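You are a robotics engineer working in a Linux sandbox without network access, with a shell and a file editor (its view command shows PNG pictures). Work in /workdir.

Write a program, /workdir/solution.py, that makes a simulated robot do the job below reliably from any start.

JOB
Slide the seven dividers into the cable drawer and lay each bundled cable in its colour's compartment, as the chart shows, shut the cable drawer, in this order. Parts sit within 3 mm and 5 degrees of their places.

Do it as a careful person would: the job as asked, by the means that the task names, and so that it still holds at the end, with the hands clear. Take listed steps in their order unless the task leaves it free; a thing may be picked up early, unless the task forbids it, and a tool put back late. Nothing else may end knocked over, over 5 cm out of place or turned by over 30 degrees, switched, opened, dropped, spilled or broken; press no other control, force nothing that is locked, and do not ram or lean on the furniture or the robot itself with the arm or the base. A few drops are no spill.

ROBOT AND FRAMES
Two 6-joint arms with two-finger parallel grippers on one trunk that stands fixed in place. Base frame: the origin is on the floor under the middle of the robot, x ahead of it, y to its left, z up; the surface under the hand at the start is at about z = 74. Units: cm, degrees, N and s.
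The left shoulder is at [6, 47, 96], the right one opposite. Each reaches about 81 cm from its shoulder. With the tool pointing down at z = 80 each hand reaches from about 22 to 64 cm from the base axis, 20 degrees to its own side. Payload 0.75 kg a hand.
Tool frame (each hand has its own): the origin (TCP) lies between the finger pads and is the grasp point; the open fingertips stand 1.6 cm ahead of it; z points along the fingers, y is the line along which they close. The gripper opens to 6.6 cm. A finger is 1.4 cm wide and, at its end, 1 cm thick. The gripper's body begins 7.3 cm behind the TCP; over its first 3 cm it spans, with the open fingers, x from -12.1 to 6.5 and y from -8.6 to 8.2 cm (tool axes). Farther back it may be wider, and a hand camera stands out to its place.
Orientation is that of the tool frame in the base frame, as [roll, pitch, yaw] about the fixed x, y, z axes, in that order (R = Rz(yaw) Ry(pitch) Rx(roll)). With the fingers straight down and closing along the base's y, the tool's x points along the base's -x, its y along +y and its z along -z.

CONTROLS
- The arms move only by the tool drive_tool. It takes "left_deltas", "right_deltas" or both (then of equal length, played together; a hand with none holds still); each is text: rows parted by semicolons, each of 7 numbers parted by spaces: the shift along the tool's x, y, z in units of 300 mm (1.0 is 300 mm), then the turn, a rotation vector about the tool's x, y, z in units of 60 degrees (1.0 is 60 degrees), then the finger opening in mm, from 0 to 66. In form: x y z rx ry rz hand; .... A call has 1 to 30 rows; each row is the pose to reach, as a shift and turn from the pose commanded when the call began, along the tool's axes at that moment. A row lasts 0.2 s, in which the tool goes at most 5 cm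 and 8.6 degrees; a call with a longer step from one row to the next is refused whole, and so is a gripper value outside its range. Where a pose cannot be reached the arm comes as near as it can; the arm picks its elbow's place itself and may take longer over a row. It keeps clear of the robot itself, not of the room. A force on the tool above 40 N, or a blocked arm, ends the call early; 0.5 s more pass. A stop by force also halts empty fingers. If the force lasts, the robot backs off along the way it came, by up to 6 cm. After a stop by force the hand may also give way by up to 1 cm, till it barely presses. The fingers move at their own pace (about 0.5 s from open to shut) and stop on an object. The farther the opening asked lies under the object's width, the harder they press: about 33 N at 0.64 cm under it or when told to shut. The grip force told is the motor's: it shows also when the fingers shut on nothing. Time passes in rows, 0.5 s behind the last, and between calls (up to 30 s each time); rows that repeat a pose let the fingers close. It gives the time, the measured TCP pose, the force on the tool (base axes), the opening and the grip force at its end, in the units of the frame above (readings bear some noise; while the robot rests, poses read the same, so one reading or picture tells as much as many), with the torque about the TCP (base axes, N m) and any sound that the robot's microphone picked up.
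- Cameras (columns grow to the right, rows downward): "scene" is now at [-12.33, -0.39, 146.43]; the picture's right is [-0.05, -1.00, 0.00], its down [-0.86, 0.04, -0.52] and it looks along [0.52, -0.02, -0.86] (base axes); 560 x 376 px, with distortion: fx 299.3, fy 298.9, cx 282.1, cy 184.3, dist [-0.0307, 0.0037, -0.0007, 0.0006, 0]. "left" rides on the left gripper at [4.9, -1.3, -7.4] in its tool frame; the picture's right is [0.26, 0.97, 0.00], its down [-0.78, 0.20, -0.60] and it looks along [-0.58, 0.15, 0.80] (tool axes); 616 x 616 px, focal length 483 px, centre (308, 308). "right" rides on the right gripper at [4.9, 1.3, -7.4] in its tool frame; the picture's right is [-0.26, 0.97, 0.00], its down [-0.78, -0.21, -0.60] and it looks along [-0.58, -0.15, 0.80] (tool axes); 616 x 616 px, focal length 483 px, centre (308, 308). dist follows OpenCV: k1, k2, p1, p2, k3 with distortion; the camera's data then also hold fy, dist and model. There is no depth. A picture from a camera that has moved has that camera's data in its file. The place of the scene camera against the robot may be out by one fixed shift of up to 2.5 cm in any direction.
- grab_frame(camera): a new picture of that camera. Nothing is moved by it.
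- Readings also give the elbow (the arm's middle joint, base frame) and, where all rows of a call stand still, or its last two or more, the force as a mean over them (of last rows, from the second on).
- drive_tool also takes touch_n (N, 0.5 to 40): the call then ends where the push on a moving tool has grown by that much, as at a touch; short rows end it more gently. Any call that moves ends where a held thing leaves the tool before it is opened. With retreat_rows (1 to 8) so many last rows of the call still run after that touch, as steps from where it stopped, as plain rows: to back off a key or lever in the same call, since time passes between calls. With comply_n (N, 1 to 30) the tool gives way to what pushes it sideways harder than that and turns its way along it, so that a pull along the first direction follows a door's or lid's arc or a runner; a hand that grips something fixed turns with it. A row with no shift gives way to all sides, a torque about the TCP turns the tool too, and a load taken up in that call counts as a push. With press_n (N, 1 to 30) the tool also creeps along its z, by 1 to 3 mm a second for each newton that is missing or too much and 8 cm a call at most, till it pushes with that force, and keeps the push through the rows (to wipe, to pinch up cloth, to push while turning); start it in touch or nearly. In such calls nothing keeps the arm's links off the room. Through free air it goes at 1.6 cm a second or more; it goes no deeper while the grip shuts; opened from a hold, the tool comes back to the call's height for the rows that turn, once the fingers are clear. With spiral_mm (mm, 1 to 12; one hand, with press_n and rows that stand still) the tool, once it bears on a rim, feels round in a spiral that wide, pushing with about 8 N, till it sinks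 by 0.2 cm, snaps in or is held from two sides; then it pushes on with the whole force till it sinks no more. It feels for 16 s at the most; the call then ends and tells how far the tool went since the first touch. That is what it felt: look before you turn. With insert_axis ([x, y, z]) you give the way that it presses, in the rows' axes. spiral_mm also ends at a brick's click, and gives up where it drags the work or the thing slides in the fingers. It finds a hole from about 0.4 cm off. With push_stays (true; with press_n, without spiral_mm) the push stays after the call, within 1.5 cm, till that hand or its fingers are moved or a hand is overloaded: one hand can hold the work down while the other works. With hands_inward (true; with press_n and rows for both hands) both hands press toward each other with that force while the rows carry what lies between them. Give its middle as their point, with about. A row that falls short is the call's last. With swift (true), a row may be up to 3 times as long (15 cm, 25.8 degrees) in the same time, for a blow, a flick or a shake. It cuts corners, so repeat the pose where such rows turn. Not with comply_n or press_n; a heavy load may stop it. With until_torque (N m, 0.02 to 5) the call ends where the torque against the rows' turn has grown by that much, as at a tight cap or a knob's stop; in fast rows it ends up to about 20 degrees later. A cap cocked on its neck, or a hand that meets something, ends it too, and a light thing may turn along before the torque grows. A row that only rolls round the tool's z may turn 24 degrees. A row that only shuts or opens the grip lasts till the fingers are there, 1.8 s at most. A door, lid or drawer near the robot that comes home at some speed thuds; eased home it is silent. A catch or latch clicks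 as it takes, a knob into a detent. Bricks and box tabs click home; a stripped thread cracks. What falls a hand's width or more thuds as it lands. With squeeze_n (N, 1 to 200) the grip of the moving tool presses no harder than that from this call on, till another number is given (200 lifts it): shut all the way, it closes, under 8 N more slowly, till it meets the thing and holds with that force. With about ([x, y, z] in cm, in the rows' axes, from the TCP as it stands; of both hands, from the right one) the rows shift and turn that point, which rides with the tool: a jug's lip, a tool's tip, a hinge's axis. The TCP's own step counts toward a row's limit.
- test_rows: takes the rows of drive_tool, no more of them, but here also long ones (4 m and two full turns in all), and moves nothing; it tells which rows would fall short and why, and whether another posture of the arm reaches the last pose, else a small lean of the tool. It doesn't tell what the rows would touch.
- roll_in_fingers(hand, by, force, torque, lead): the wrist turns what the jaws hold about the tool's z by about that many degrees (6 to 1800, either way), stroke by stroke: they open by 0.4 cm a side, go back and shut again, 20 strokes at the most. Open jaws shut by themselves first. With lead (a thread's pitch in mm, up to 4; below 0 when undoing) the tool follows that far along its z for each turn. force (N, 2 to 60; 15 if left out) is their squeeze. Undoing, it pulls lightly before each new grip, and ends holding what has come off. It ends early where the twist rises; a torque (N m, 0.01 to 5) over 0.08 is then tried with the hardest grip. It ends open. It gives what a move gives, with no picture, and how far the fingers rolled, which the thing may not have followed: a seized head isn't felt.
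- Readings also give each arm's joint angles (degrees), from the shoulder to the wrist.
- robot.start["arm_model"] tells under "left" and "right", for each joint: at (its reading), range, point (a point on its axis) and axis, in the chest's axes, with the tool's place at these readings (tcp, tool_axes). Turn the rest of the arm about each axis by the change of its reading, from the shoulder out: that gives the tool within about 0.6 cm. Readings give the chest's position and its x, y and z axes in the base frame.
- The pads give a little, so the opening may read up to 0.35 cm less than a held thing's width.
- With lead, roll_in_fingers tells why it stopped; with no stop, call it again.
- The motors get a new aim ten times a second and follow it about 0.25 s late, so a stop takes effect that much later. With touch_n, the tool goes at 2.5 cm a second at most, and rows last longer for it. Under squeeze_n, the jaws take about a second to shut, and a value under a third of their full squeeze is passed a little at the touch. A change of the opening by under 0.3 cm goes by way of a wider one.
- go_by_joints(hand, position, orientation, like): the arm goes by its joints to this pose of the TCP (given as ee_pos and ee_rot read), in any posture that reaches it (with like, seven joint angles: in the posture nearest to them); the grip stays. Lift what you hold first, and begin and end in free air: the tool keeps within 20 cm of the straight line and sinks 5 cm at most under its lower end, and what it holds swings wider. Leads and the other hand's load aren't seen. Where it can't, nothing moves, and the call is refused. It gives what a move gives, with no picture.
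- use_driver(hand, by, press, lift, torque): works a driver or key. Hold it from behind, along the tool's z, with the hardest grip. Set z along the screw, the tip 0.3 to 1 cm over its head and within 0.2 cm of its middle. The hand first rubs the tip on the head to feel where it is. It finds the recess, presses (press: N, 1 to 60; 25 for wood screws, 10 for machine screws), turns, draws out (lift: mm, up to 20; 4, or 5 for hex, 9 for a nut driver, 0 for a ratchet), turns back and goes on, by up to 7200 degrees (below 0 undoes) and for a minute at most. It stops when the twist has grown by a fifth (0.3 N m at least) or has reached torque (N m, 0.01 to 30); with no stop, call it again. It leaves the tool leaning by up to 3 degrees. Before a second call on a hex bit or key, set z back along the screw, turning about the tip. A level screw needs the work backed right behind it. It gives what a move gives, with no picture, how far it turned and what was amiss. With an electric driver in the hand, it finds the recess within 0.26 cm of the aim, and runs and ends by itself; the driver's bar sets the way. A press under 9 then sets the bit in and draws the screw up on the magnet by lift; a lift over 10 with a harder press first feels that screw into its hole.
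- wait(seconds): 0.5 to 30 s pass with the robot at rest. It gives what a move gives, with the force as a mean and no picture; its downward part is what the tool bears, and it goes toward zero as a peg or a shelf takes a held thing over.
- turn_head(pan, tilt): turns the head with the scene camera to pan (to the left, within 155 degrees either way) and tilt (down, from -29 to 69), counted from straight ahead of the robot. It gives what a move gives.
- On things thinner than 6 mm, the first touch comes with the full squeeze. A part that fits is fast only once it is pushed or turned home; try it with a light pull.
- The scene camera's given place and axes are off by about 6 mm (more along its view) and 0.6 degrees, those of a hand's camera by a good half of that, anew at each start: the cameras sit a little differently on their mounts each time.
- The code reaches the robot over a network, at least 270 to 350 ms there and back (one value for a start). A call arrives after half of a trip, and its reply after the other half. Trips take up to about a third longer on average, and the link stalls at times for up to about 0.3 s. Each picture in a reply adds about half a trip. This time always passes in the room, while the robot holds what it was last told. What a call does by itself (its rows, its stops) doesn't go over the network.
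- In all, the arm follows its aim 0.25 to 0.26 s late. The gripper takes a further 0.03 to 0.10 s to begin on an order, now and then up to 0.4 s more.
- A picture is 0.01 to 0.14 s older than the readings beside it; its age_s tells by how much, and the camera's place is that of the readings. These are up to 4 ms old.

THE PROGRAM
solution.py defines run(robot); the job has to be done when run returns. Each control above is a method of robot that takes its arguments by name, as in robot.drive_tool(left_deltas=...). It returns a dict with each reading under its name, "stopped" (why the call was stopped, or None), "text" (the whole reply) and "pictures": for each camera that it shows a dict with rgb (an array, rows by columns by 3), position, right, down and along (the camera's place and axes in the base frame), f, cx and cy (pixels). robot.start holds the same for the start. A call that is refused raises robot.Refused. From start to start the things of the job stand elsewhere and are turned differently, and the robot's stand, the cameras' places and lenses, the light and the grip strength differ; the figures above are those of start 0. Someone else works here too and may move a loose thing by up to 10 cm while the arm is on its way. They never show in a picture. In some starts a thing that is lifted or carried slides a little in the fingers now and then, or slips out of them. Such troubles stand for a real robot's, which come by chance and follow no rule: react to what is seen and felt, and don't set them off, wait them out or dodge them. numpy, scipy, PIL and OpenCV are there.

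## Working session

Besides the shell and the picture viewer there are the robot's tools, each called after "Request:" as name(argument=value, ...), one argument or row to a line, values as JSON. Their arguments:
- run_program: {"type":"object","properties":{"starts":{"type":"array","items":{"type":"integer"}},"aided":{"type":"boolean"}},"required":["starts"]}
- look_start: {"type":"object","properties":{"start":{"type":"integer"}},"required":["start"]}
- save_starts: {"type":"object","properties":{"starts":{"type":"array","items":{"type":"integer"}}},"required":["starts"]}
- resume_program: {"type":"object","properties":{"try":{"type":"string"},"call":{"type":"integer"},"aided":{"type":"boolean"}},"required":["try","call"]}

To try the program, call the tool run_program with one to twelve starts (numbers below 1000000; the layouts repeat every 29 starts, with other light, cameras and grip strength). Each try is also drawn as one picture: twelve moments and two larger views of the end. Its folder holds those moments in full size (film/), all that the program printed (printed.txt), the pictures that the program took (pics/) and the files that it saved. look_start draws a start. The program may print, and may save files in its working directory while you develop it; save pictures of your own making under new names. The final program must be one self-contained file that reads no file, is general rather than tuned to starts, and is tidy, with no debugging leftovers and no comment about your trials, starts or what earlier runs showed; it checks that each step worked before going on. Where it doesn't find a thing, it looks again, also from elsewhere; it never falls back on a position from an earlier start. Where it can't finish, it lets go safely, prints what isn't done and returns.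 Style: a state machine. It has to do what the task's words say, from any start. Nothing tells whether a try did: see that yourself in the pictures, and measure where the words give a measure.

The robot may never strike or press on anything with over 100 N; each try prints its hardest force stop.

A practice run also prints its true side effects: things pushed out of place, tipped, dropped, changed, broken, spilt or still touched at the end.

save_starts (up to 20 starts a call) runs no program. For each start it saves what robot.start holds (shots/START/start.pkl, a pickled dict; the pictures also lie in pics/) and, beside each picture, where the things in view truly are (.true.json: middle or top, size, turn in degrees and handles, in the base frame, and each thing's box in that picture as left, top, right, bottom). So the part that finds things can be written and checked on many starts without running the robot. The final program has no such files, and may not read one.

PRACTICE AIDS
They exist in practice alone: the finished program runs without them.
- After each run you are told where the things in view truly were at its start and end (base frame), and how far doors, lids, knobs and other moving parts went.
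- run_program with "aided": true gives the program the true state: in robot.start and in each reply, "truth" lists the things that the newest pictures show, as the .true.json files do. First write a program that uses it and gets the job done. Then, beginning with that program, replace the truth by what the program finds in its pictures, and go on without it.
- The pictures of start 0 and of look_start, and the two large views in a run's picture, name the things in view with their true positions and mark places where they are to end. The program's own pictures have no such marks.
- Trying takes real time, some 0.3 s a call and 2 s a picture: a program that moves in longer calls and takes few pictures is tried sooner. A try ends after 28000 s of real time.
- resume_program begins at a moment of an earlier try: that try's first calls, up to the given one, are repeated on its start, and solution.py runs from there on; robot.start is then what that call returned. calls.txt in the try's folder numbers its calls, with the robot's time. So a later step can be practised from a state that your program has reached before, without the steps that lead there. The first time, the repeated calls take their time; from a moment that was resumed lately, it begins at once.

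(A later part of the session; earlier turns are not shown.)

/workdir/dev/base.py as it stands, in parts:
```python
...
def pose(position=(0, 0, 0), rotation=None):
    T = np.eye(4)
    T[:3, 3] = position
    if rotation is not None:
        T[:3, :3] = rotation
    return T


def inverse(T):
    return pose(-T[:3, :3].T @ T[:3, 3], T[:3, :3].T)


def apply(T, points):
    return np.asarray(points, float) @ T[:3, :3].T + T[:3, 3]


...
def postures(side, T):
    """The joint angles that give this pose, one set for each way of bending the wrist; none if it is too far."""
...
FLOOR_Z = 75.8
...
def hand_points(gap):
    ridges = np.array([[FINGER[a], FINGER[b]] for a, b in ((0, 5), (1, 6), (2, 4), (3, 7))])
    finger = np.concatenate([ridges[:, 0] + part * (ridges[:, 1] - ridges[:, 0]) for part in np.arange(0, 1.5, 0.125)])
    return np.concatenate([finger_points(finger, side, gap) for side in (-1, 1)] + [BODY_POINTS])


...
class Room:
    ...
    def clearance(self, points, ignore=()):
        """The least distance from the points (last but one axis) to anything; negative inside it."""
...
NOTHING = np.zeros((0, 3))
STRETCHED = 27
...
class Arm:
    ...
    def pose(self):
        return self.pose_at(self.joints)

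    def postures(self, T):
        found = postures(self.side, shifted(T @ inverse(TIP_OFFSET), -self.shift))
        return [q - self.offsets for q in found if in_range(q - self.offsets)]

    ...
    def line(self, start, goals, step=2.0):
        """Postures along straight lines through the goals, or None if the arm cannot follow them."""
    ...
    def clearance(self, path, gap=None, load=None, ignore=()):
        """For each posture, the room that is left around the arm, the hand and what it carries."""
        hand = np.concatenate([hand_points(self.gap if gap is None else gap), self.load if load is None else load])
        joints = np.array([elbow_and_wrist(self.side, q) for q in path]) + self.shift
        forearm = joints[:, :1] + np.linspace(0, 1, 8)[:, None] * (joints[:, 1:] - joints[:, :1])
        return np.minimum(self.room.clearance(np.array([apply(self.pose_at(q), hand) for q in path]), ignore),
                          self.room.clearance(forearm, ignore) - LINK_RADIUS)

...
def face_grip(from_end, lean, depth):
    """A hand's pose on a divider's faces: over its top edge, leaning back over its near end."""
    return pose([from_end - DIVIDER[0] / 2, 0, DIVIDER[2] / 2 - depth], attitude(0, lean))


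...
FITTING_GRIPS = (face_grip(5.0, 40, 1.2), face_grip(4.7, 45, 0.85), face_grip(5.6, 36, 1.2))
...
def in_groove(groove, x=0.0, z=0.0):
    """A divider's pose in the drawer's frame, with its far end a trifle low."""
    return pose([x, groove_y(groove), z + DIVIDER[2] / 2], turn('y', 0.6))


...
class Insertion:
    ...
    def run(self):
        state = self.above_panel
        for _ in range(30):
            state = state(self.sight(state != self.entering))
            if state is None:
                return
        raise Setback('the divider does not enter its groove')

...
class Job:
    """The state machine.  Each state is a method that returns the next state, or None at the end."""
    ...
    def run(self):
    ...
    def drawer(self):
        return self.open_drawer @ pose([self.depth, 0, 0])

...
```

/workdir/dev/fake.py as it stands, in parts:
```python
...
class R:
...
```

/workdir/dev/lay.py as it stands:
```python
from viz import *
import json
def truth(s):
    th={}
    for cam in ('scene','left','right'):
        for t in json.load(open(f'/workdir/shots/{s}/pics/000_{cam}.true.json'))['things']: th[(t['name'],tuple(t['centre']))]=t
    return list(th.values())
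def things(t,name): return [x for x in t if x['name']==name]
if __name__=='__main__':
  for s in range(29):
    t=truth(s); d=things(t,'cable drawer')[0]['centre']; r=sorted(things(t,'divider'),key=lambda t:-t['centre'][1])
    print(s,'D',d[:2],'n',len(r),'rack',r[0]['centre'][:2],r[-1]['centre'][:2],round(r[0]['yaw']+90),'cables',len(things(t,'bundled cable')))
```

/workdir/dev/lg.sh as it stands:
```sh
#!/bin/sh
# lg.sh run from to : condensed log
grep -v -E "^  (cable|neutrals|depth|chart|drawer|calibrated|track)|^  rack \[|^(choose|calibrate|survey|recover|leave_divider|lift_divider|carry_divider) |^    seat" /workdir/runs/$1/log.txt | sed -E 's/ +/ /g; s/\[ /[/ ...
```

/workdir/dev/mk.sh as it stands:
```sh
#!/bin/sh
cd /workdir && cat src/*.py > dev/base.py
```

```bash
cd /workdir && ls runs/025_start13/ | head -50; cat dev/fake.py; grep -n -E "fit_divider|sight" runs/025_start13/log.txt | sed -n 1,40p | sed -E 's/ +/ /g' | cut -c1-170
```

```text
calls.txt
dump.pkl
film
film.png
log.txt
pics
printed.txt
solution.py
state137.pkl
state149.pkl
state201.pkl
state217.pkl
state279.pkl
state350.pkl
state41.pkl
state422.pkl
state468.pkl
state513.pkl
state587.pkl
state654.pkl
state717.pkl
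state780.pkl
state845.pkl
state906.pkl
from viz import *
from lay import truth,things
import pickle
base.log=lambda *a:0
base.dump=lambda *a,**k:0
class R:
    def __init__(s,n): s.start=pickle.load(open(f'/workdir/shots/{n}/start.pkl','rb'))
def world(s,dividers=True):
    t=truth(s); d=things(t,'cable drawer')[0]['centre']; D=pose([d[0]+1.8,d[1],FLOOR_Z]); r=things(t,'divider')
    room=Room(); room.put('table',np.eye(4),[TABLE]); room.put('stand',np.eye(4),STAND); room.put('drawer',D,drawer_shape()[1]+[HANDLE,CABINET,CHART])
    RK=pose(np.mean([x['centre'] for x in r],0),turn('z',r[0]['yaw']+90)); room.put('rack',RK,[RACK_BLOCK])
    if dividers: room.put('dividers',D,divider_solids(range(7)))
    C=[pose([*c['centre'][:2],CABLE_Z],turn('z',c['yaw'])) for c in things(t,'bundled cable')]
    for i,c in enumerate(C): room.put(i,c,[CABLE_BOX])
    rb=R(s); return room,D,RK,C,[Arm(rb,x,room) for x in ('left','right')]
def fake_job(s):
    room,D,RK,C,arms=world(s); j=Job(R(s)); j.open_drawer=D; j.order=COLOURS; j.rack=RK if abs(heading(RK[:3,0]))<90 else RK@END_FOR_END; j.cables=dict(zip(COLOURS,C)); j.uncalibrated=[]
    j.table=np.float32([[D[0,3]-33,-100],[D[0,3]-33,100],[90,100],[90,-100]]); j.refresh_room(); return j
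65:fit_divider 77 197.2
68: sight 78 [-8.74 -0.05 7.25] [ 6.16 -0.1 7.35] False true [-1.3 0.1 7.2 0. 0.1] F [-1. 3.2 2. ]
71: sight 80 [-7.5 -0.31 6.54] [ 7.4 -0.41 6.36] False true [ 0. -0.2 6.3 0. 0.4] F [-15.2 16.2 0.4]
74: sight 82 [-7.37 -0.28 6.48] [ 7.52 -0.23 6.32] False true [0.1 0. 6.3 0. 0.4] F [ 6. -6.2 -4. ]
77: sight 84 [-7.25 -0.08 5.65] [ 7.64 -0.13 5.32] False true [0.2 0.1 5.4 0. 0.5] F [ 0.2 -0.6 8.2]
80: sight 86 [-7.26 -0.11 5.69] [ 7.59 -0.05 4.47] False true [0.3 0.1 5. 0. 1.3] F [ 9.7 -9.3 7.2]
83: sight 88 [-7.46 -0.02 6.61] [7.43 0.02 6.07] False true [0. 0.2 6.3 0. 0.6] F [ 15.7 -18.2 -5. ]
86: sight 90 [-7.37 0.12 5.95] [7.52 0.17 5.65] False true [0. 0.3 5.8 0. 0.4] F [ 1.7 -2.5 4.7]
89: sight 92 [-7.14 -0.09 6.54] [ 7.76 -0.06 6.37] False true [0.2 0.1 6.5 0. 0.2] F [ 0.8 -0.4 -8.3]
92: sight 94 [-7.13 -0.18 5.6 ] [ 7.77 -0.24 5.2 ] False true [ 0.3 -0.1 5.4 0. 0.5] F [-1.5 1.9 8.2]
95: sight 96 [-7.21 -0.1 5.6 ] [ 7.69 -0.07 5.25] False true [0.2 0.1 5.4 0. 0.4] F [ 16. -16.1 -2.9]
98: sight 98 [-7.23 -0.09 5.71] [ 7.65 -0.11 4.9 ] False true [0.3 0.1 5.2 0. 0.8] F [ 2.6 -2.6 8.6]
101: sight 100 [-7.16 0.09 6.47] [7.74 0.08 6.06] False true [0.3 0.3 6.2 0. 0.4] F [ 8. -6.9 -6.8]
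104: sight 102 [-7.1 0.03 5.64] [ 7.79 -0.11 5.4 ] False true [ 0.3 0.1 5.5 -1. 0.3] F [ 4.5 -5.5 6.6]
107: sight 104 [-7.08 -0.07 5.64] [ 7.81 -0.21 5.27] False true [ 0.4 0. 5.4 -1. 0.4] F [ 1.5 -4.6 11.8]
110: sight 106 [-7.12 -0.16 5.67] [ 7.77 -0.27 5.16] False true [0.4 0. 5.3 0. 0.5] F [-0.7 -2.8 12.1]
113: sight 108 [-7.16 0.06 6.7 ] [7.73 0.19 6.25] False true [0.4 0.4 6.4 1. 0.5] F [ 13.4 -15.4 -7.3]
116: sight 110 [-7.21 0.2 5.69] [7.69 0.28 5.31] False true [0.3 0.4 5.4 0. 0.4] F [-8.1 8.5 7.9]
119: sight 112 [-7.15 0.03 6.68] [7.75 0.07 6.4 ] False true [0.4 0.3 6.5 0. 0.3] F [-0.2 0.4 -8.2]
122: sight 114 [-7.13 -0.23 5.91] [ 7.77 -0.14 5.67] False true [0.4 0.1 5.7 0. 0.2] F [-12.1 11.7 4. ]
125: sight 116 [-7.11 -0.25 6.3 ] [ 7.79 -0.31 6.03] False true [ 0.4 -0.1 6.2 0. 0.2] F [ 11. -13.5 -8.3]
128: sight 118 [-7.13 -0.3 6.34] [ 7.77 -0.3 6.21] False true [ 0.4 -0.1 6.3 0. 0.1] F [ 12.5 -16.3 -5.6]
131: sight 120 [-7.14 -0.11 5.87] [ 7.76 -0.2 5.69] False true [0.4 0. 5.7 0. 0.2] F [-2.8 2. 3.8]
134: sight 122 [-7.14 -0.1 6.35] [ 7.76 -0.14 6.11] False true [0.4 0.1 6.2 0. 0.2] F [ 2.4 -3.7 -8.7]
137: sight 124 [-7.13 -0.15 6.2 ] [ 7.77 -0.15 6.01] False true [0.4 0.1 6. 0. 0.1] F [-12.5 12.2 4. ]
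140: sight 126 [-7.14 -0.15 5.95] [ 7.76 -0.11 5.73] False true [0.4 0.1 5.8 0. 0.2] F [-2.2 -1. 4.6]
143: sight 128 [-7.15 -0.09 6.5 ] [ 7.74 -0.13 6.29] False true [0.4 0.1 6.4 0. 0.2] F [ 12.3 -16.9 -8.5]
146: sight 130 [-7.1 -0.17 6.4 ] [ 7.8 -0.13 6.25] False true [0.4 0.1 6.3 0. 0.2] F [-14.4 13.7 4.5]
149: sight 132 [-7.06 -0.36 5.62] [ 7.83 -0.33 5.44] False true [ 0.4 -0.1 5.5 0. 0.2] F [-5. -1.6 9.4]
152: sight 134 [-7.07 -0.4 5.66] [ 7.83 -0.42 5.42] False true [ 0.4 -0.2 5.5 0. 0.2] F [-2.1 -3.7 10.9]
155: sight 136 [-7.08 -0.4 5.63] [ 7.82 -0.46 5.34] False true [ 0.4 -0.2 5.5 0. 0.3] F [-6.6 -0.4 14.5]
156:SETBACK fit_divider the divider does not enter its groove 137
212:fit_divider 179 384.9
215: sight 180 [-8.51 -0.08 7.29] [ 6.39 -0.01 7.29] True true [-1.1 0. 7.2 0. 0.1] F [0.9 2.3 4.5]
218: sight 182 [-7.42 -0.04 6.65] [7.48 0.02 6.45] True true [0. 0. 6.4 0. 0.4] F [-14.2 -16.4 0.2]
221: sight 184 [-7.26 -0.05 5.14] [7.64 0. 4.97] True true [0.1 0. 4.9 0. 0.2] F [0.7 2.2 3.6]
223: sight 186 [-7.52 -0.03 2.75] [ 7.38 -0.01 2.62] False true [0. 0. 2.5 0. 0.1] F [-7.6 -9.4 5.3]
295:fit_divider 253 594.6
298: sight 254 [-8.38 0.6 7.43] [6.52 0.74 7.12] True true None F [-13. 15.1 2. ]
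301: sight 256 [-7.41 -0.05 6.57] [7.49 0.09 6.34] True true None F [-15.5 15.8 1.1]
```

```bash
cd /workdir && cat dev/viz.py | head -60; cat dev/t_st.py | head -30; sh dev/mk.sh; cat > dev/ld.py <<'E'
from fake import *
def load(run,n,start=None):
    s=int(run.split('start')[1])%29
    j=Job(R(s)); st,arms,j.room.groups,D0=pickle.load(open(f'/workdir/runs/{run}/state{n}.pkl','rb')); j.__dict__.update(st); j.uncalibrated=[]; j.arm=None if j.arm is None else j.arms[j.arm]
    for a,d in zip(j.arms,arms): a.__dict__.update(d)
    return j
E
cat > dev/t_g.py <<'E'
from ld import *
j=load('025_start13',587)
print(j.filled,j.drawer[:3,3],j.depth,list(j.room.groups),[a.offsets for a in j.arms],[a.shift for a in j.arms])
for a in j.arms:
  for g in FITTING_GRIPS:
    goals=[j.drawer@in_groove(1,x,z)@g for x,z in ((-1.2,7.2),(0.2,6.1),(0,0))]
    out=[]
    for q in a.postures(goals[0]):
        p=a.line(q,goals); out.append((q.round(),None if p is None else (min(x[2] for x in p).round(1),a.clearance(p,gap=.4,load=NOTHING,ignore=('dividers',)).min().round(2))))
    print(a.side,out)
E
cd dev && python3 t_g.py
```

```text
from base import *
def draw(p,T,edges,solids=(),o=None,col=(0,255,0),gain=None):
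    if o is None:
        o=p.rgb*(gain or min(2.5,200/np.percentile(p.rgb,90))); o[~p.free]=o[~p.free]*.8+[0,0,50]; o=np.clip(o,0,255).astype(np.uint8)
    P,_=edge_points(edges,.25); c=apply(T,P); P=P[(c[:,2]>2)&unhidden(inverse(T)[:3,3],P,[(np.eye(4),solids)])]; uv=p.pixels(apply(T,P)); uv=uv[p.shows(uv,1)]
    for u,v in uv.round().astype(int): o[v,u]=col
    return o
def sheet(ims,cols,out='dev/v.png',scale=1):
    ims=list(ims)
    while len(ims)%cols: ims.append(ims[0]*0)
    m=np.vstack([np.hstack(ims[i:i+cols]) for i in range(0,len(ims),cols)])
    if scale!=1: m=cv2.resize(m,None,fx=scale,fy=scale,interpolation=cv2.INTER_AREA if scale<1 else cv2.INTER_NEAREST)
    cv2.imwrite(out,m[...,::-1])
def hand_read(last,side): return pose(last[side+'_ee_pos'],turn('xyz',last[side+'_ee_rot']))@pose([0,0,1.6])
def q_read(last,side): return np.array(last[side+'_joint angles'])[[0,1,3,4,5,6]]*JOINT_SIGNS[side]
np.set_printoptions(precision=2,suppress=True,linewidth=170)
import pickle, glob, json, base
from PIL import Image
def load_pic(png):
    d=json.load(open(png[:-4]+'.json')); d['rgb']=np.array(Image.open(png).convert('RGB')); return Picture(d)
def replay(run,tag=None):
    files=sorted((f for f in glob.glob(f'/workdir/runs/{run}/pics/*.png') if '/000_' not in f),key=lambda f:int(f.split('/')[-1].split('_')[0])); f=open(f'/workdir/runs/{run}/dump.pkl','rb')
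    def fat(x):
        if isinstance(x,tuple) and len(x)==2 and isinstance(x[0],str):
            if x[0]=='PICS': return [fat(p) for p in x[1]]
            if x[0]=='GRID': return getattr(base,x[1]) if x[1] else None
            if x[0]=='PIC':
                d=dict(x[1]); p=load_pic(files[d['index']]); sh=d.pop('shape'); d['free']=np.unpackbits(d['free'])[:sh[0]*sh[1]].reshape(sh).astype(bool); p.__dict__.update(d); p.file=files[d['index']]; return p
        return x
    while True:
        try: t,a,k=pickle.load(f)
        except EOFError: return
        if tag is None or t==tag: yield t,[fat(x) for x in a],{n:fat(x) for n,x in k.items()}
PAL=dict(table=(200,190,160),lining=(200,100,30),wood=(140,110,60),case=(70,20,10),neutral=(255,255,255),blue=(0,80,255),green=(0,200,0),yellow=(255,255,0),pink=(255,120,220),red=(255,0,0))
def kinds(plan):
    o=np.array([PAL[k] for k in TONES],np.uint8)[plan.kinds]; o[~plan.known]=0; return o.transpose(1,0,2)[::-1,::-1].copy()
import sys,time; sys.path.insert(0,'/workdir/dev')
from viz import *
base.eul=lambda T: Rotation.from_matrix(T[:3,:3]).as_euler('xyz',degrees=True).round()
base.log=print
n=0
for t,a,k in replay('021_start17','find_stray_divider'):
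    pics,near,reach,known=a
    if len(pics)<2: continue
    n+=1
    if n>3: break
    t0=time.time(); R=known[0][0]; D=known[1][0]; wooden=[(R,rack_solids(range(1,7))[1:]),(D,[CHART])]; known=wooden+[(R,[RACK_BLOCK]),(D,DRAWER_SOLIDS+[HANDLE,CABINET])]
    T=find_stray_divider(pics,pose([*near[:2],76],R[:3,:3]),known,wooden); print(near,None if T is None else to_vector(inverse(R@in_slot(0))@T),time.time()-t0)
for r in ('8','11','13','20','24'):
    pics,head,lost,R,slots,D,TT=next(replay('024_start'+r,'drop'))[1]
    wooden=[(R,rack_solids(slots)[1:]),(D,[CHART])]; known=wooden+[(R,[RACK_BLOCK]),(D,DRAWER_SOLIDS+[HANDLE,CABINET])]
    tb=Plan(head,pose([46,0,CABLE_Z]),27,68,.3,[(D,DRAWER_SOLIDS+[HANDLE,CABINET,CHART])]).keep_to_table(); head.free&=head.outline_of(np.c_[tb,np.full(len(tb),TABLE_Z)])
    T,rate=search_divider([head],pose([45,0,76]),60,known,wooden); print(r,T[:3,3],rate([T]))
[2, 0, 3, 4, 5, 6] [ 58.8  -11.47  75.8 ] 0.0 ['table', 'stand', 'drawer', 'cabinet', 'dividers', 'rack', 'stray', 'blue', 'green', 'yellow', 'pink', 'red', 'grey', 'white', 'black'] [array([-1.3 , -0.31,  0.04,  1.83, -3.05,  2.94]), array([ 0.38, -0.15, -0.34, -0.52,  1.86, -0.18])] [array([-1.89,  0.33, -0.21]), array([-0.91,  0.  , -0.33])]
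left []
left [(array([-51.,  62.,  34.,  38.,  63., -68.]), None), (array([ -51.,   62.,   34., -142.,  -57.,  112.]), None)]
left []
right []
right [(array([ 53.,  62.,  34., -40.,  59.,  66.]), None), (array([  53.,   62.,   34.,  140.,  -63., -114.]), None)]
right []
```

```bash
cd /workdir && cat src/b_kin.py; cat > dev/t_g.py <<'E'
from ld import *
j=load('025_start13',587)
print(j.robot.D0 if hasattr(j.robot,'D0') else None)
for a in j.arms:
  print(a.side)
  for fe in (2,2.5,3,3.5,4,4.7,5.6):
    row=[]
    for lean in (40,45,50,55,60,65):
        g=face_grip(fe,lean,0.85)
        # reach margin
        m=None
        for dx in np.arange(6,-6,-.25):
            goals=[j.drawer@in_groove(1,x+dx,z)@g for x,z in ((-1.2,7.2),(0.2,6.1),(0,1))]
            ok=False
            for q in a.postures(goals[0]):
                p=a.line(q,goals)
                if p and min(x[2] for x in p)>STRETCHED: ok=True
            if ok: m=dx;break
        low=None
        for z in np.arange(0,5,.1):
            if j.room.clearance(apply(j.drawer@in_groove(1,0,z)@g,hand_points(.4)),('dividers',))>-.3: low=z;break
        row.append(f'{m}/{low:.1f}')
    print(fe,row)
E
cd dev && python3 t_g.py
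```

```text
# ------------------------------------------------------------------ kinematics

UPPER_ARM, FOREARM, WRIST_TO_TCP, TCP_TO_TIP = 30.59, 30.0, 19.97, 1.6
ELBOW_OFFSET = 11.23
SHOULDERS = {'left': np.array([6.0, 47.0, 96.0]), 'right': np.array([6.0, -47.0, 96.0])}
JOINT_SIGNS = {'left': np.array([-1, 1, 1, -1, 1, -1]), 'right': np.ones(6)}
JOINT_LOW = np.array([-172, -100, 14, -172, -102, -172])
JOINT_HIGH = np.array([172, 68.5, 175, 172, 123, 172])


def elbow_and_wrist(side, q):
    waist = turn('z', q[0])
    elbow = SHOULDERS[side] + UPPER_ARM * waist @ turn('y', q[1] + ELBOW_OFFSET)[:, 2]
    return elbow, elbow + FOREARM * waist @ turn('y', q[1] + q[2])[:, 2]


def forward(side, q):
    """The fingertips' pose at these joint angles."""
    R = turn('z', q[0]) @ turn('y', q[1] + q[2]) @ turn('z', q[3]) @ turn('y', q[4]) @ turn('z', q[5])
    return pose(elbow_and_wrist(side, q)[1] + (WRIST_TO_TCP + TCP_TO_TIP) * R[:, 2], R)


def postures(side, T):
    """The joint angles that give this pose, one set for each way of bending the wrist; none if it is too far."""
    w = T[:3, 3] - (WRIST_TO_TCP + TCP_TO_TIP) * T[:3, 2] - SHOULDERS[side]
    d = np.linalg.norm(w)
    if not 5 < d < UPPER_ARM + FOREARM:
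        return []
    slope = np.degrees(np.arccos(w[2] / d))
    upper = slope - np.degrees(np.arccos((UPPER_ARM ** 2 + d * d - FOREARM ** 2) / (2 * UPPER_ARM * d)))
    fore = slope + np.degrees(np.arccos((FOREARM ** 2 + d * d - UPPER_ARM ** 2) / (2 * FOREARM * d)))
    M = (turn('z', heading(w)) @ turn('y', fore)).T @ T[:3, :3]
    arm = [heading(w), upper - ELBOW_OFFSET, fore - upper + ELBOW_OFFSET]
    roll, spin = heading(M[:, 2]), heading([-M[2, 0], M[2, 1]])
    bend = np.degrees(np.arccos(np.clip(M[2, 2], -1, 1)))
    return [np.array(arm + [roll, bend, spin]), np.array(arm + [wrap(roll + 180), -bend, wrap(spin + 180)])]


def in_range(q):
    return (q > JOINT_LOW).all() and (q < JOINT_HIGH).all()


def nearest_posture(side, T, like):
    return min(postures(side, T), key=lambda q: np.abs(q - like).sum(), default=None)


None
left
2 ['0.75/0.4', '2.0/0.7', '3.0/0.9', '3.5/1.5', '3.75/1.7', '3.5/1.9']
2.5 ['0.25/0.0', '1.5/0.7', '2.5/0.9', '3.0/1.2', '3.25/1.5', '3.0/1.8']
3 ['-0.25/0.0', '1.0/0.3', '2.0/0.6', '2.5/0.9', '2.75/1.3', '2.5/1.6']
3.5 ['-0.75/0.0', '0.5/0.0', '1.5/0.2', '2.0/0.6', '2.25/1.3', '2.0/1.6']
4 ['-1.25/0.0', '0.0/0.0', '1.0/0.2', '1.5/0.6', '1.75/1.0', '1.5/1.4']
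4.7 ['-2.0/0.0', '-0.5/0.0', '0.25/0.0', '0.75/0.3', '1.0/0.8', '0.75/1.3']
5.6 ['-2.75/0.0', '-1.5/0.0', '-0.75/0.0', '-0.25/0.0', '0.0/0.6', '0.0/1.1']
right
2 ['0.75/0.4', '2.25/0.7', '3.0/0.9', '3.5/1.5', '3.75/1.7', '3.5/1.9']
2.5 ['0.25/0.0', '1.75/0.7', '2.5/0.9', '3.0/1.2', '3.25/1.5', '3.0/1.8']
3 ['-0.25/0.0', '1.25/0.3', '2.0/0.6', '2.5/0.9', '2.75/1.3', '2.5/1.6']
3.5 ['-0.75/0.0', '0.75/0.0', '1.5/0.2', '2.0/0.6', '2.25/1.3', '2.0/1.6']
4 ['-1.25/0.0', '0.25/0.0', '1.0/0.2', '1.5/0.6', '1.75/1.0', '1.5/1.4']
4.7 ['-1.75/0.0', '-0.5/0.0', '0.25/0.0', '0.75/0.3', '1.0/0.8', '0.75/1.3']
5.6 ['-2.75/0.0', '-1.5/0.0', '-0.5/0.0', '0.0/0.0', '0.25/0.6', '0.0/1.1']
```

```bash
cd /workdir && python3 - <<'E'
import glob,json,pickle,numpy as np,sys
sys.path.insert(0,'dev')
from lay import truth,things
for s in range(29):
    t=truth(s); d=things(t,'cable drawer')[0]; st=pickle.load(open(f'shots/{s}/start.pkl','rb'))
    print(s,d['centre'],d['yaw'],st['chest position'],end=' | ' if s%2==0 else '\n')
E
grep -h calibrated runs/02[1-5]*/log.txt | sed -E 's/ +/ /g' | awk 'NR%2==0' | sed -E 's/^ calibrated [0-9] \[[^]]*\]//' | sort -u | head -40
```

```text
 [ 0. 0.09 0.03 -0.43 1.28 1.45] [ 0.44 -0.09 0.19]
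 [ 0.28 0.08 -0.14 -1.91 0.3 1.61] [-1.94 0.91 0.06]
 [ 0.32 0.27 -0.6 -4.95 0.7 1.77] [ 0.57 0.83 -0.63]
 [ 0.32 0.38 0.07 3.03 1.23 -0.69] [0.46 1. 0.24]
 [ 0.34 0.1 -0.11 -1.9 0.27 1.59] [-1.89 0.86 0.09]
 [ 0.38 -0.15 -0.34 -0.52 1.86 -0.18] [-0.91 0. -0.33]
 [ 0.43 -0.02 0.35 -1.61 1.25 -2.34] [-2.15 -1. 0.13]
 [ 0.48 -0.03 0.35 -1.61 1.24 -2.32] [-2.2 -1.01 0.13]
 [ 0.53 0.39 0.05 3.06 1.24 -0.7 ] [0.35 0.79 0.23]
 [ 0.65 -0.11 0.01 -4.36 -1.99 1.49] [-1.93 -0.29 -0.2 ]
 [ 0.86 0.27 -0.12 -2.33 0.09 -1.97] [-2.15 0.7 0.19]
 [ 0.92 0.28 -0.13 -2.32 0.08 -1.96] [-2.01 0.63 0.2 ]
 [ 1. 0.19 0.09 -3.69 0.64 -2.66] [0.13 0.47 0.05]
 [ 1.1 0.1 -0.14 -2. -1.02 -3.77] [-1.22 2.62 -0.07]
 [ 1.83 0.65 -0.19 -7.92 -0.24 1.21] [-1.19 -0.2 0.17]
 [ 3.02 0.46 -0.35 -6.63 -1.05 -0.59] [ 1.27 1.84 -0.28]
 [ 3.21 0.5 -0.35 -6.61 -1.07 -0.58] [ 1.48 1.64 -0.23]
 [-0. -0.16 -0.37 -0.52 1.89 -0.17] [-0.99 0.37 -0.35]
 [-0.12 0.1 -0.16 -0.96 1.32 -0.93] [0.54 0.37 0.02]
 [-0.15 -0.11 -0.07 -0.4 -0.87 1.15] [ 1.05 -0.13 -0.12]
 [-0.18 -0.05 -0.25 2.08 -2.52 -0.54] [-0.87 -0.54 -0.16]
 [-0.23 0.07 0.05 -0.93 0.95 -1.62] [-2.07 -0.8 0.12]
 [-0.25 0.06 0.05 -0.94 0.95 -1.59] [-1.96 -0.79 0.09]
 [-0.36 0.2 -0.07 1.19 1.44 -3.58] [ 1.69 -1.68 0.07]
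 [-0.38 0.16 -0.11 -0.14 2.41 0.32] [ 1.99 -1.34 0.07]
 [-0.43 0.27 -0.04 -1.68 2.34 1.22] [ 0.91 -0.33 0.16]
 [-0.66 -0.03 0. -0.07 -1.63 2.9 ] [-0.59 -0.76 -0.19]
 [-0.92 0.03 0.07 4.02 2.94 2.35] [-0.55 2.09 -0.08]
 [-1.3 -0.31 0.04 1.83 -3.05 2.94] [-1.89 0.33 -0.21]
 [-1.66 -0.31 0.03 1.83 -3.06 2.99] [-1.34 0.7 -0.23]Traceback (most recent call last):
  File "<stdin>", line 6, in <module>
KeyError: 'yaw'
```

```bash
cd /workdir && python3 - <<'E'
import glob,json,pickle,numpy as np,sys
sys.path.insert(0,'dev')
from lay import truth,things
print(things(truth(13),'cable drawer')[0])
for s in range(29):
    t=truth(s); d=things(t,'cable drawer')[0]; st=pickle.load(open(f'shots/{s}/start.pkl','rb'))
    print(s,d['centre'],st['chest position'],end=' | ' if s%2==0 else '\n')
E
cat > dev/t_g.py <<'E'
from ld import *
import glob,os
# reach margin to a nominal far groove in true coordinates for every calibrated arm seen
for run in sorted(glob.glob('/workdir/runs/02[1-5]*')):
    fs=sorted(glob.glob(run+'/state*.pkl'))
    if not fs: continue
    try: st,arms,_,D0=pickle.load(open(fs[0],'rb'))
    except Exception as e: continue
    j=load(os.path.basename(run),fs[0].split('state')[1][:-4])
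    if D0 is None: continue
    W=j.open_drawer@inverse(pose([D0[0]+1.8,D0[1],FLOOR_Z])); out=[]
    for a in j.arms:
        m=None
        for dx in np.arange(6,-6,-.25):
            goals=[W@pose([58.4,-11.5,FLOOR_Z])@in_groove(1,x+dx,z)@FITTING_GRIPS[1] for x,z in ((-1.2,7.2),(0.2,6.1),(0,1))]
            if any(p and min(x[2] for x in p)>STRETCHED for q in a.postures(goals[0]) for p in [a.line(q,goals)]): m=dx;break
        out.append(m)
    print(os.path.basename(run),W[:3,3],out)
E
cd dev && python3 t_g.py
```

```text
{'name': 'cable drawer', 'centre': [58.4, -11.5, 77.1], 'handles': [[47.7, -11.5, 79.4]], 'moves': 'slides', 'axis': [-1.0, 0.0, 0.0], 'now': 17.0, 'shut_open': [0.0, 17.0], 'box': [370, 137, 616, 393]}
0 [53.4, -6.5, 77.1] [-0.02, 0.01, 95.98] | 1 [53.4, -16.5, 77.1] [-0.01, 0.01, 96.0]
2 [53.4, -6.5, 77.1] [-0.01, -0.0, 95.99] | 3 [58.4, 8.5, 77.1] [-0.01, 0.0, 95.99]
4 [58.4, -11.5, 77.1] [0.01, -0.01, 96.0] | 5 [58.4, 8.5, 77.1] [-0.02, 0.0, 96.02]
6 [58.4, 8.5, 77.1] [-0.01, -0.01, 95.99] | 7 [53.4, -6.5, 77.1] [0.02, -0.01, 95.99]
8 [53.4, 3.5, 77.1] [-0.0, 0.0, 96.0] | 9 [53.4, -6.5, 77.1] [-0.01, 0.04, 95.99]
10 [53.4, 3.5, 77.1] [-0.02, -0.01, 96.01] | 11 [53.4, 13.5, 77.1] [-0.02, -0.01, 96.0]
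12 [58.4, -11.5, 77.1] [0.0, -0.01, 95.99] | 13 [58.4, -11.5, 77.1] [-0.01, 0.01, 96.01]
14 [53.4, -6.5, 77.1] [-0.02, 0.01, 96.01] | 15 [53.4, 13.5, 77.1] [-0.0, 0.01, 96.0]
16 [53.4, -6.5, 77.1] [0.01, -0.02, 95.99] | 17 [53.4, -6.5, 77.1] [-0.0, 0.0, 95.99]
18 [53.4, -6.5, 77.1] [0.02, 0.01, 95.98] | 19 [53.4, 3.5, 77.1] [0.01, 0.01, 96.01]
20 [53.4, 8.5, 77.1] [-0.01, 0.01, 96.0] | 21 [53.4, -6.5, 77.1] [-0.01, -0.0, 96.0]
22 [53.4, -6.5, 77.1] [0.01, 0.01, 96.01] | 23 [53.4, 3.5, 77.1] [0.0, 0.0, 96.0]
24 [58.4, 8.5, 77.1] [0.0, -0.01, 96.0] | 25 [53.4, -6.5, 77.1] [0.01, -0.0, 95.99]
26 [53.4, 3.5, 77.1] [0.01, -0.0, 96.01] | 27 [58.4, -11.5, 77.1] [0.02, 0.01, 95.99]
28 [53.4, -6.5, 77.1] [-0.0, 0.0, 96.01] | 021_start1 [-0.7  -0.73  0.  ] [np.float64(1.75), np.float64(0.75)]
021_start17 [-0.14 -0.25  0.  ] [np.float64(2.5), np.float64(-0.5)]
021_start5 [-0.49 -0.68  0.  ] [np.float64(2.5), np.float64(1.5)]
024_start11 [ 1.39 -0.41  0.  ] [np.float64(1.5), np.float64(1.75)]
024_start13 [-1.13  0.53  0.  ] [np.float64(1.25), np.float64(1.25)]
024_start24 [0.91 1.24 0.  ] [np.float64(3.0), np.float64(1.25)]
025_start0 [-1.22  2.26  0.  ] [np.float64(3.5), np.float64(0.75)]
025_start13 [-1.39  0.09  0.  ] [np.float64(1.25), np.float64(1.25)]
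025_start24 [0.98 1.03 0.  ] [np.float64(3.0), np.float64(1.25)]
025_start8 [-2.63 -1.08  0.  ] [np.float64(2.25), np.float64(1.5)]
```

```bash
cd /workdir && dev/lg.sh 025_start24 1 2000 150 | grep -v -E "^ (sight|held|hand |felt|guess)" | head -110
```

```text
take_divider 29 70.9
 rack 0 [0.2 0. 1.] 0.72 true [-0.02 -0.22 0. 0.22]
 take 33 [0.02 0.15 -0.08 -1.6 -0.27 0.84] 318 0.84 true [-0.04 -0.38 0.07 -0.62]
 gap 0.28 0.4
DROP 6 0.74 [46.45 11.61 95.72]
SETBACK lift_divider the right hand lost what it held 40
find_stray 45 113.7
 STRAY 51 [45.99 4.46 76.09] [-109.09 9.15 58.31] true (([44.9, 2.7, 75.7]), ([-0.18, 0.24, -0.39]), 61.0, 91, [74.0, 77.5])
take_stray 51 133.3
 stray grip left [-3. 0.15 0.05 9.97 101.55 142.62] 3.9108131720270474
 gap 3.89 3.9108131720270474
hand_over 58 157.1
 pass left [39.99 0. 86.] [30. -20. 30.] [-43.17 36.99 103.22 49.34 -42.49 74.39]
 !! 59 drive_tool .9] stopped in row 8 (left hand): the held thing left the tool
SETBACK hand_over the left hand lost what it held 59
reopen 64 172.8
 slid 0.0 short -0.4313876724202103 F [8.4 -3.6 -2.8]
SETBACK reopen the drawer has not come fully open 75
reopen 80 214.6
 slid 0.0 short -0.11273505505807774 F [13.7 -9.4 -4.7]
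SETBACK reopen the drawer has not come fully open 88
reopen 93 246.9
 slid 0.0 short -0.11230164869810695 F [14.5 -8.9 -4.8]
SETBACK reopen the drawer has not come fully open 101
reopen 106 279.4
 slid 0.0 short -0.14136843729625778 F [13. -8.9 -5.3]
SETBACK reopen the drawer has not come fully open 114
reopen 119 311.6
 slid 0.0 short -0.22523188395662871 F [14.1 -8.7 -5.1]
SETBACK reopen the drawer has not come fully open 127
reopen 132 343.1
 slid 0.0 short -0.5742996706740783 F [12.2 -6.9 -4.6]
find_stray 142 372.2
 STRAY 146 [48.77 -3.41 75.36] [103.37 7.21 54.61] true (([46.7, -4.8, 77.1]), ([-0.98, 0.66, 1.74]), 0.0, 72, [74.0, 80.2])
take_stray 146 380.6
 stray grip right [-5.3 0.04 -0.01 -35.19 96.98 -122.72] 3.9841162564938943
 !! 150 drive_tool .9] stops so far: 1, the hardest at 40 N stopped in row 21 (right hand): the force on the tool passed its limit at 40 N 
 gap 0.0 3.9841162564938943
SETBACK take_stray the fingers missed the divider 152
reopen 158 421.4
 slid 0.0 short -0.1208233544632443 F [14.6 -6.9 -3.9]
SETBACK reopen the drawer has not come fully open 169
reopen 174 467.2
 slid 0.0 short -0.10844611368587553 F [13.6 -10.6 -4.8]
SETBACK reopen the drawer has not come fully open 182
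reopen 187 501.7
 slid 0.0 short -0.2780857865056901 F [8.1 -4.6 -4.9]
SETBACK reopen the drawer has not come fully open 196
reopen 201 538.8
 slid 0.0 short -0.11818837222644019 F [14.1 -9.4 -5.]
SETBACK reopen the drawer has not come fully open 209
reopen 214 573.2
 slid 0.0 short -0.1913293445720294 F [14.7 -8.5 -4.6]
SETBACK reopen the drawer has not come fully open 223
reopen 228 610.5
 slid 0.0 short -0.13787898232873988 F [14.8 -9.4 -5.]
SETBACK reopen the drawer has not come fully open 236
reopen 241 644.4
 slid 0.0 short -0.24725890299556452 F [14. -9. -4.2]
SETBACK reopen the drawer has not come fully open 250
reopen 255 680.9
 slid 0.0 short -0.1600242124544235 F [13.9 -9.4 -5.]
SETBACK reopen the drawer has not come fully open 263
give_up 263 704.9
```

```bash
cd /workdir && cat dev/t_v.py; python3 dev/t_v.py 3 0.75 025_start24:47,51,63,144,146,157 2>&1 | tail -3
```

```text
import sys; sys.path.insert(0,'/workdir/dev')
from viz import *
def files(run): return sorted((f for f in glob.glob(f'/workdir/runs/{run}/pics/*.png') if '/000_' not in f),key=lambda f:int(f.split('/')[-1].split('_')[0]))
def calls(run): return [int(l.split()[0].strip(':.')) for l in open(f'/workdir/runs/{run}/calls.txt') if 'grab_frame' in l]
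ims=[]
for a in sys.argv[3:]:
    run,ns=a.split(':'); F=files(run); C=calls(run)
    for n in ns.split(','):
        i=min(range(len(C)),key=lambda i:abs(C[i]-int(n))); im=np.array(Image.open(F[i]).convert('RGB')); o=np.zeros((616,616,3),np.uint8); o[:im.shape[0],:im.shape[1]]=im
        cv2.putText(o,f'{run[4:]} {C[i]}',(5,605),0,.8,(0,255,0),2); ims.append(o)
sheet(ims,int(sys.argv[1]),'/workdir/dev/v.png',float(sys.argv[2]))
```

View /workdir/dev/v.png

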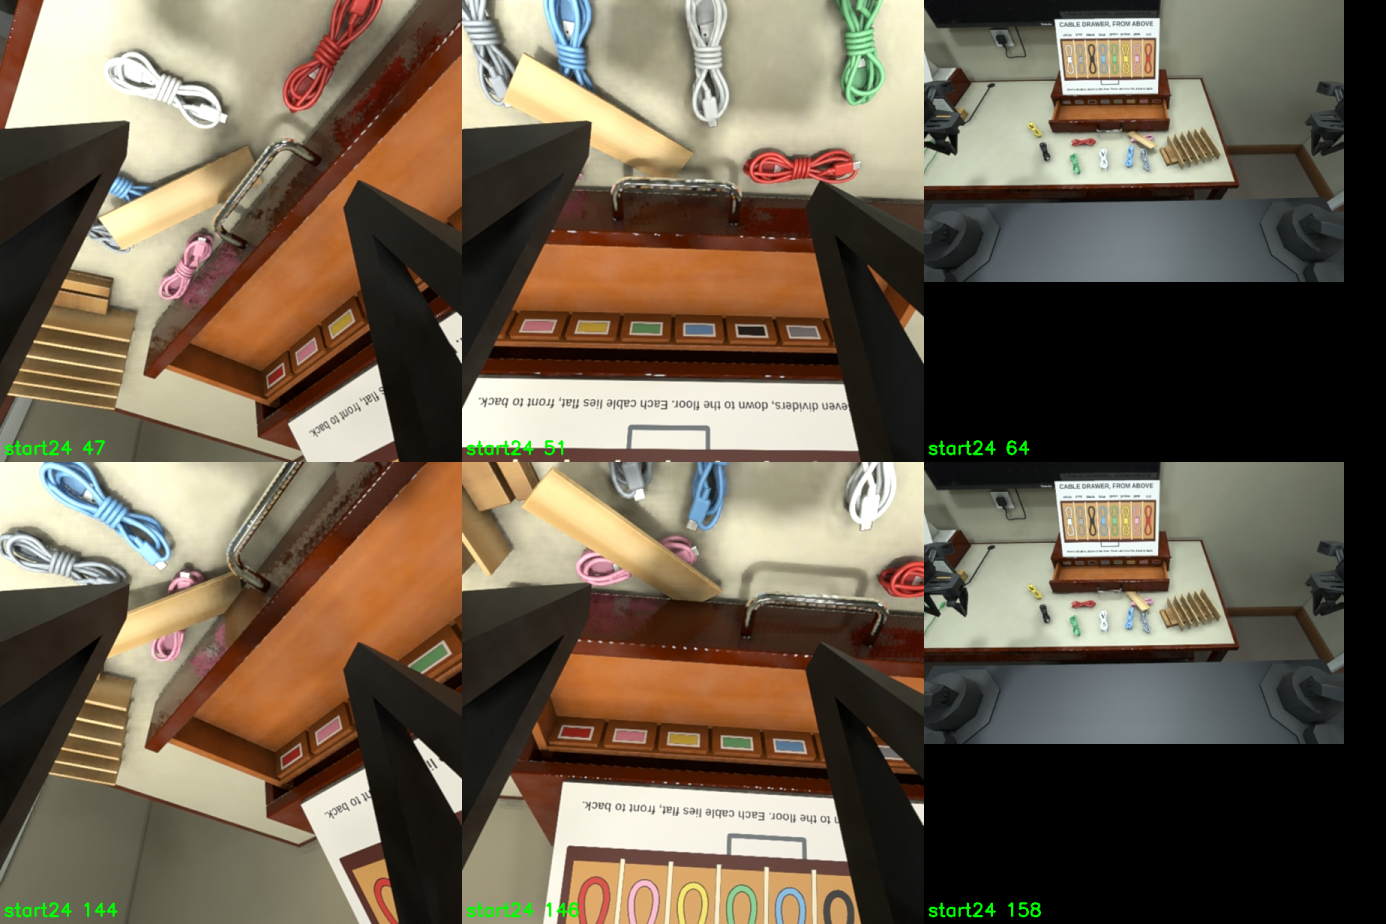

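```bash
cd /workdir && dev/lg.sh 025_start0 1 2000 150 | grep -v -E "^ (sight|held|hand |felt|guess|take |rack)" | head -120
```

```text
take_divider 29 72.8
 gap 0.3 0.4
DROP 6 0.38 [34.48 -25.51 81.66]
SETBACK lift_divider the right hand lost what it held 40
find_stray 46 112.5
 STRAY 52 [34.31 -25.86 76.07] [-179.86 0.2 -156.77] true (([35.3, -28.5, 76.]), ([0.06, -0.02, -0.07]), -67.0, 0, [74.0, 78.0])
take_stray 52 132.7
 stray grip right [-2.45 0. 0.8 0. 140. 0.] 0.4
 gap 0.31 0.4
fit_divider 61 168.2
check_divider 71 185.7
 DIVIDER 2 right [0.07 0.03] true [0. 0. 0. 0. 0.]
take_divider 73 187.8
 gap 0.27 0.4
DROP 5 0.85 [45.69 -16.82 89.64]
SETBACK lift_divider the right hand lost what it held 83
find_stray 88 220.7
 STRAY 94 [52.11 -20.43 78.04] [-87.93 -16.71 -118.52] true (([53. , -23.3, 78.]), ([-0.09, -0.07, -0.04]), -118.0, 90, [75.8, 80.3])
take_stray 94 239.3
 stray grip right [-3. 0.43 0.02 -8.45 125.27 -120.82] 4.011855631607049
 gap 3.88 4.011855631607049
hand_over 101 261.1
 pass right [33.04 0. 86.] [-30. 20. -60.] [59.26 25.55 124.92 21.61 -35.2 -71.28]
 gap 0.29 0.4
fit_divider 117 301.2
check_divider 127 318.7
 DIVIDER 0 left [-0.13 0.01] true [0. 0. 0. 0. 0.]
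take_divider 129 321.1
 gap 0.29 0.4
DROP 4 0.47 [36.53 -34.15 81.7]
SETBACK lift_divider the right hand lost what it held 142
find_stray 148 361.2
 STRAY 154 [37.05 -35.85 76.74] [56.45 -0.81 23.09] true (([37.9, -38.5, 76.8]), ([0.02, -0. , 0.06]), -68.0, 57, [75.6, 78.1])
take_stray 154 382.2
 stray grip right [-3. -0.5 -0.33 -5.72 152.3 -81.76] 3.5547896561140657
 !! 157 stops so far: 1, the hardest at 40 N stopped in row 7 (right hand): the force on the tool passed its limit at 40 N 
 gap 0.69 3.5547896561140657
hand_over 161 411.9
 pass right [33.04 0. 90.] [-90. -20. -30.] [45.79 31.12 123.09 -22.53 -63.54 -96.24]
 gap 0.64 0.4
fit_divider 178 464.2
SETBACK fit_divider the left arm cannot get there 199
 not seen
hand_over 205 502.1
 pass left [33.04 0. 90.] [90. 0. 0.] [-50.3 36.24 115.04 21.64 -65.33 -100.82]
 gap 0.28 0.4
hand_over 219 552.2
 pass right [33.04 0. 90.] [-90. 0. -30.] [32.33 39.87 103.74 -75.79 -77.21 -51.84]
SETBACK hand_over no divider is where it was expected 226
hand_over 234 600.4
 pass right [33.04 0. 86.] [-30. -20. -60.] [37.76 49.92 55.93 47.27 93.46 -63.25]
SETBACK hand_over no divider is where it was expected 239
hand_over 245 635.0
SETBACK hand_over neither hand gets a grip that suits a groove 245
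hand_over 249 644.6
 pass right [33.04 0. 86.] [-30. -20. -60.] [36.44 50.6 57.77 52.67 92.52 -63.33]
SETBACK hand_over no divider is where it was expected 254
 not seen
hand_over 260 677.0
 pass right [33.04 0. 86.] [-30. -20. -60.] [36.44 50.6 57.77 52.67 92.52 -63.33]
SETBACK hand_over no divider is where it was expected 265
 not seen
hand_over 271 708.8
 pass right [33.04 0. 86.] [-30. -20. -60.] [36.44 50.6 57.77 52.67 92.52 -63.33]
SETBACK hand_over no divider is where it was expected 276
 not seen
hand_over 282 740.9
 pass right [33.04 0. 86.] [-30. -20. -60.] [36.44 50.6 57.77 52.67 92.52 -63.33]
SETBACK hand_over no divider is where it was expected 287
 not seen
hand_over 293 773.2
SETBACK hand_over neither hand gets a grip that suits a groove 293
 not seen
hand_over 297 781.8
 pass right [33.04 0. 86.] [-30. -20. -60.] [36.44 50.6 57.77 52.67 92.52 -63.33]
SETBACK hand_over no divider is where it was expected 302
 not seen
hand_over 308 813.9
 pass right [33.04 0. 86.] [-30. -20. -60.] [36.44 50.6 57.77 52.67 92.52 -63.33]
SETBACK hand_over no divider is where it was expected 313
 not seen
hand_over 319 849.6
 pass right [33.04 0. 86.] [-30. -20. -60.] [36.44 50.6 57.77 52.67 92.52 -63.33]
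SETBACK hand_over no divider is where it was expected 324
 not seen
hand_over 330 884.8
 pass right [33.04 0. 86.] [-30. -20. -60.] [36.44 50.6 57.77 52.67 92.52 -63.33]
SETBACK hand_over no divider is where it was expected 335
give_up 335 907.8
SETBACK give_up there is no room to put anything down 336
```

```bash
cd /workdir && python3 dev/t_v.py 3 0.75 025_start0:150,152,154,161,226,239 2>&1 | tail -3
```

```text
(no output)
```

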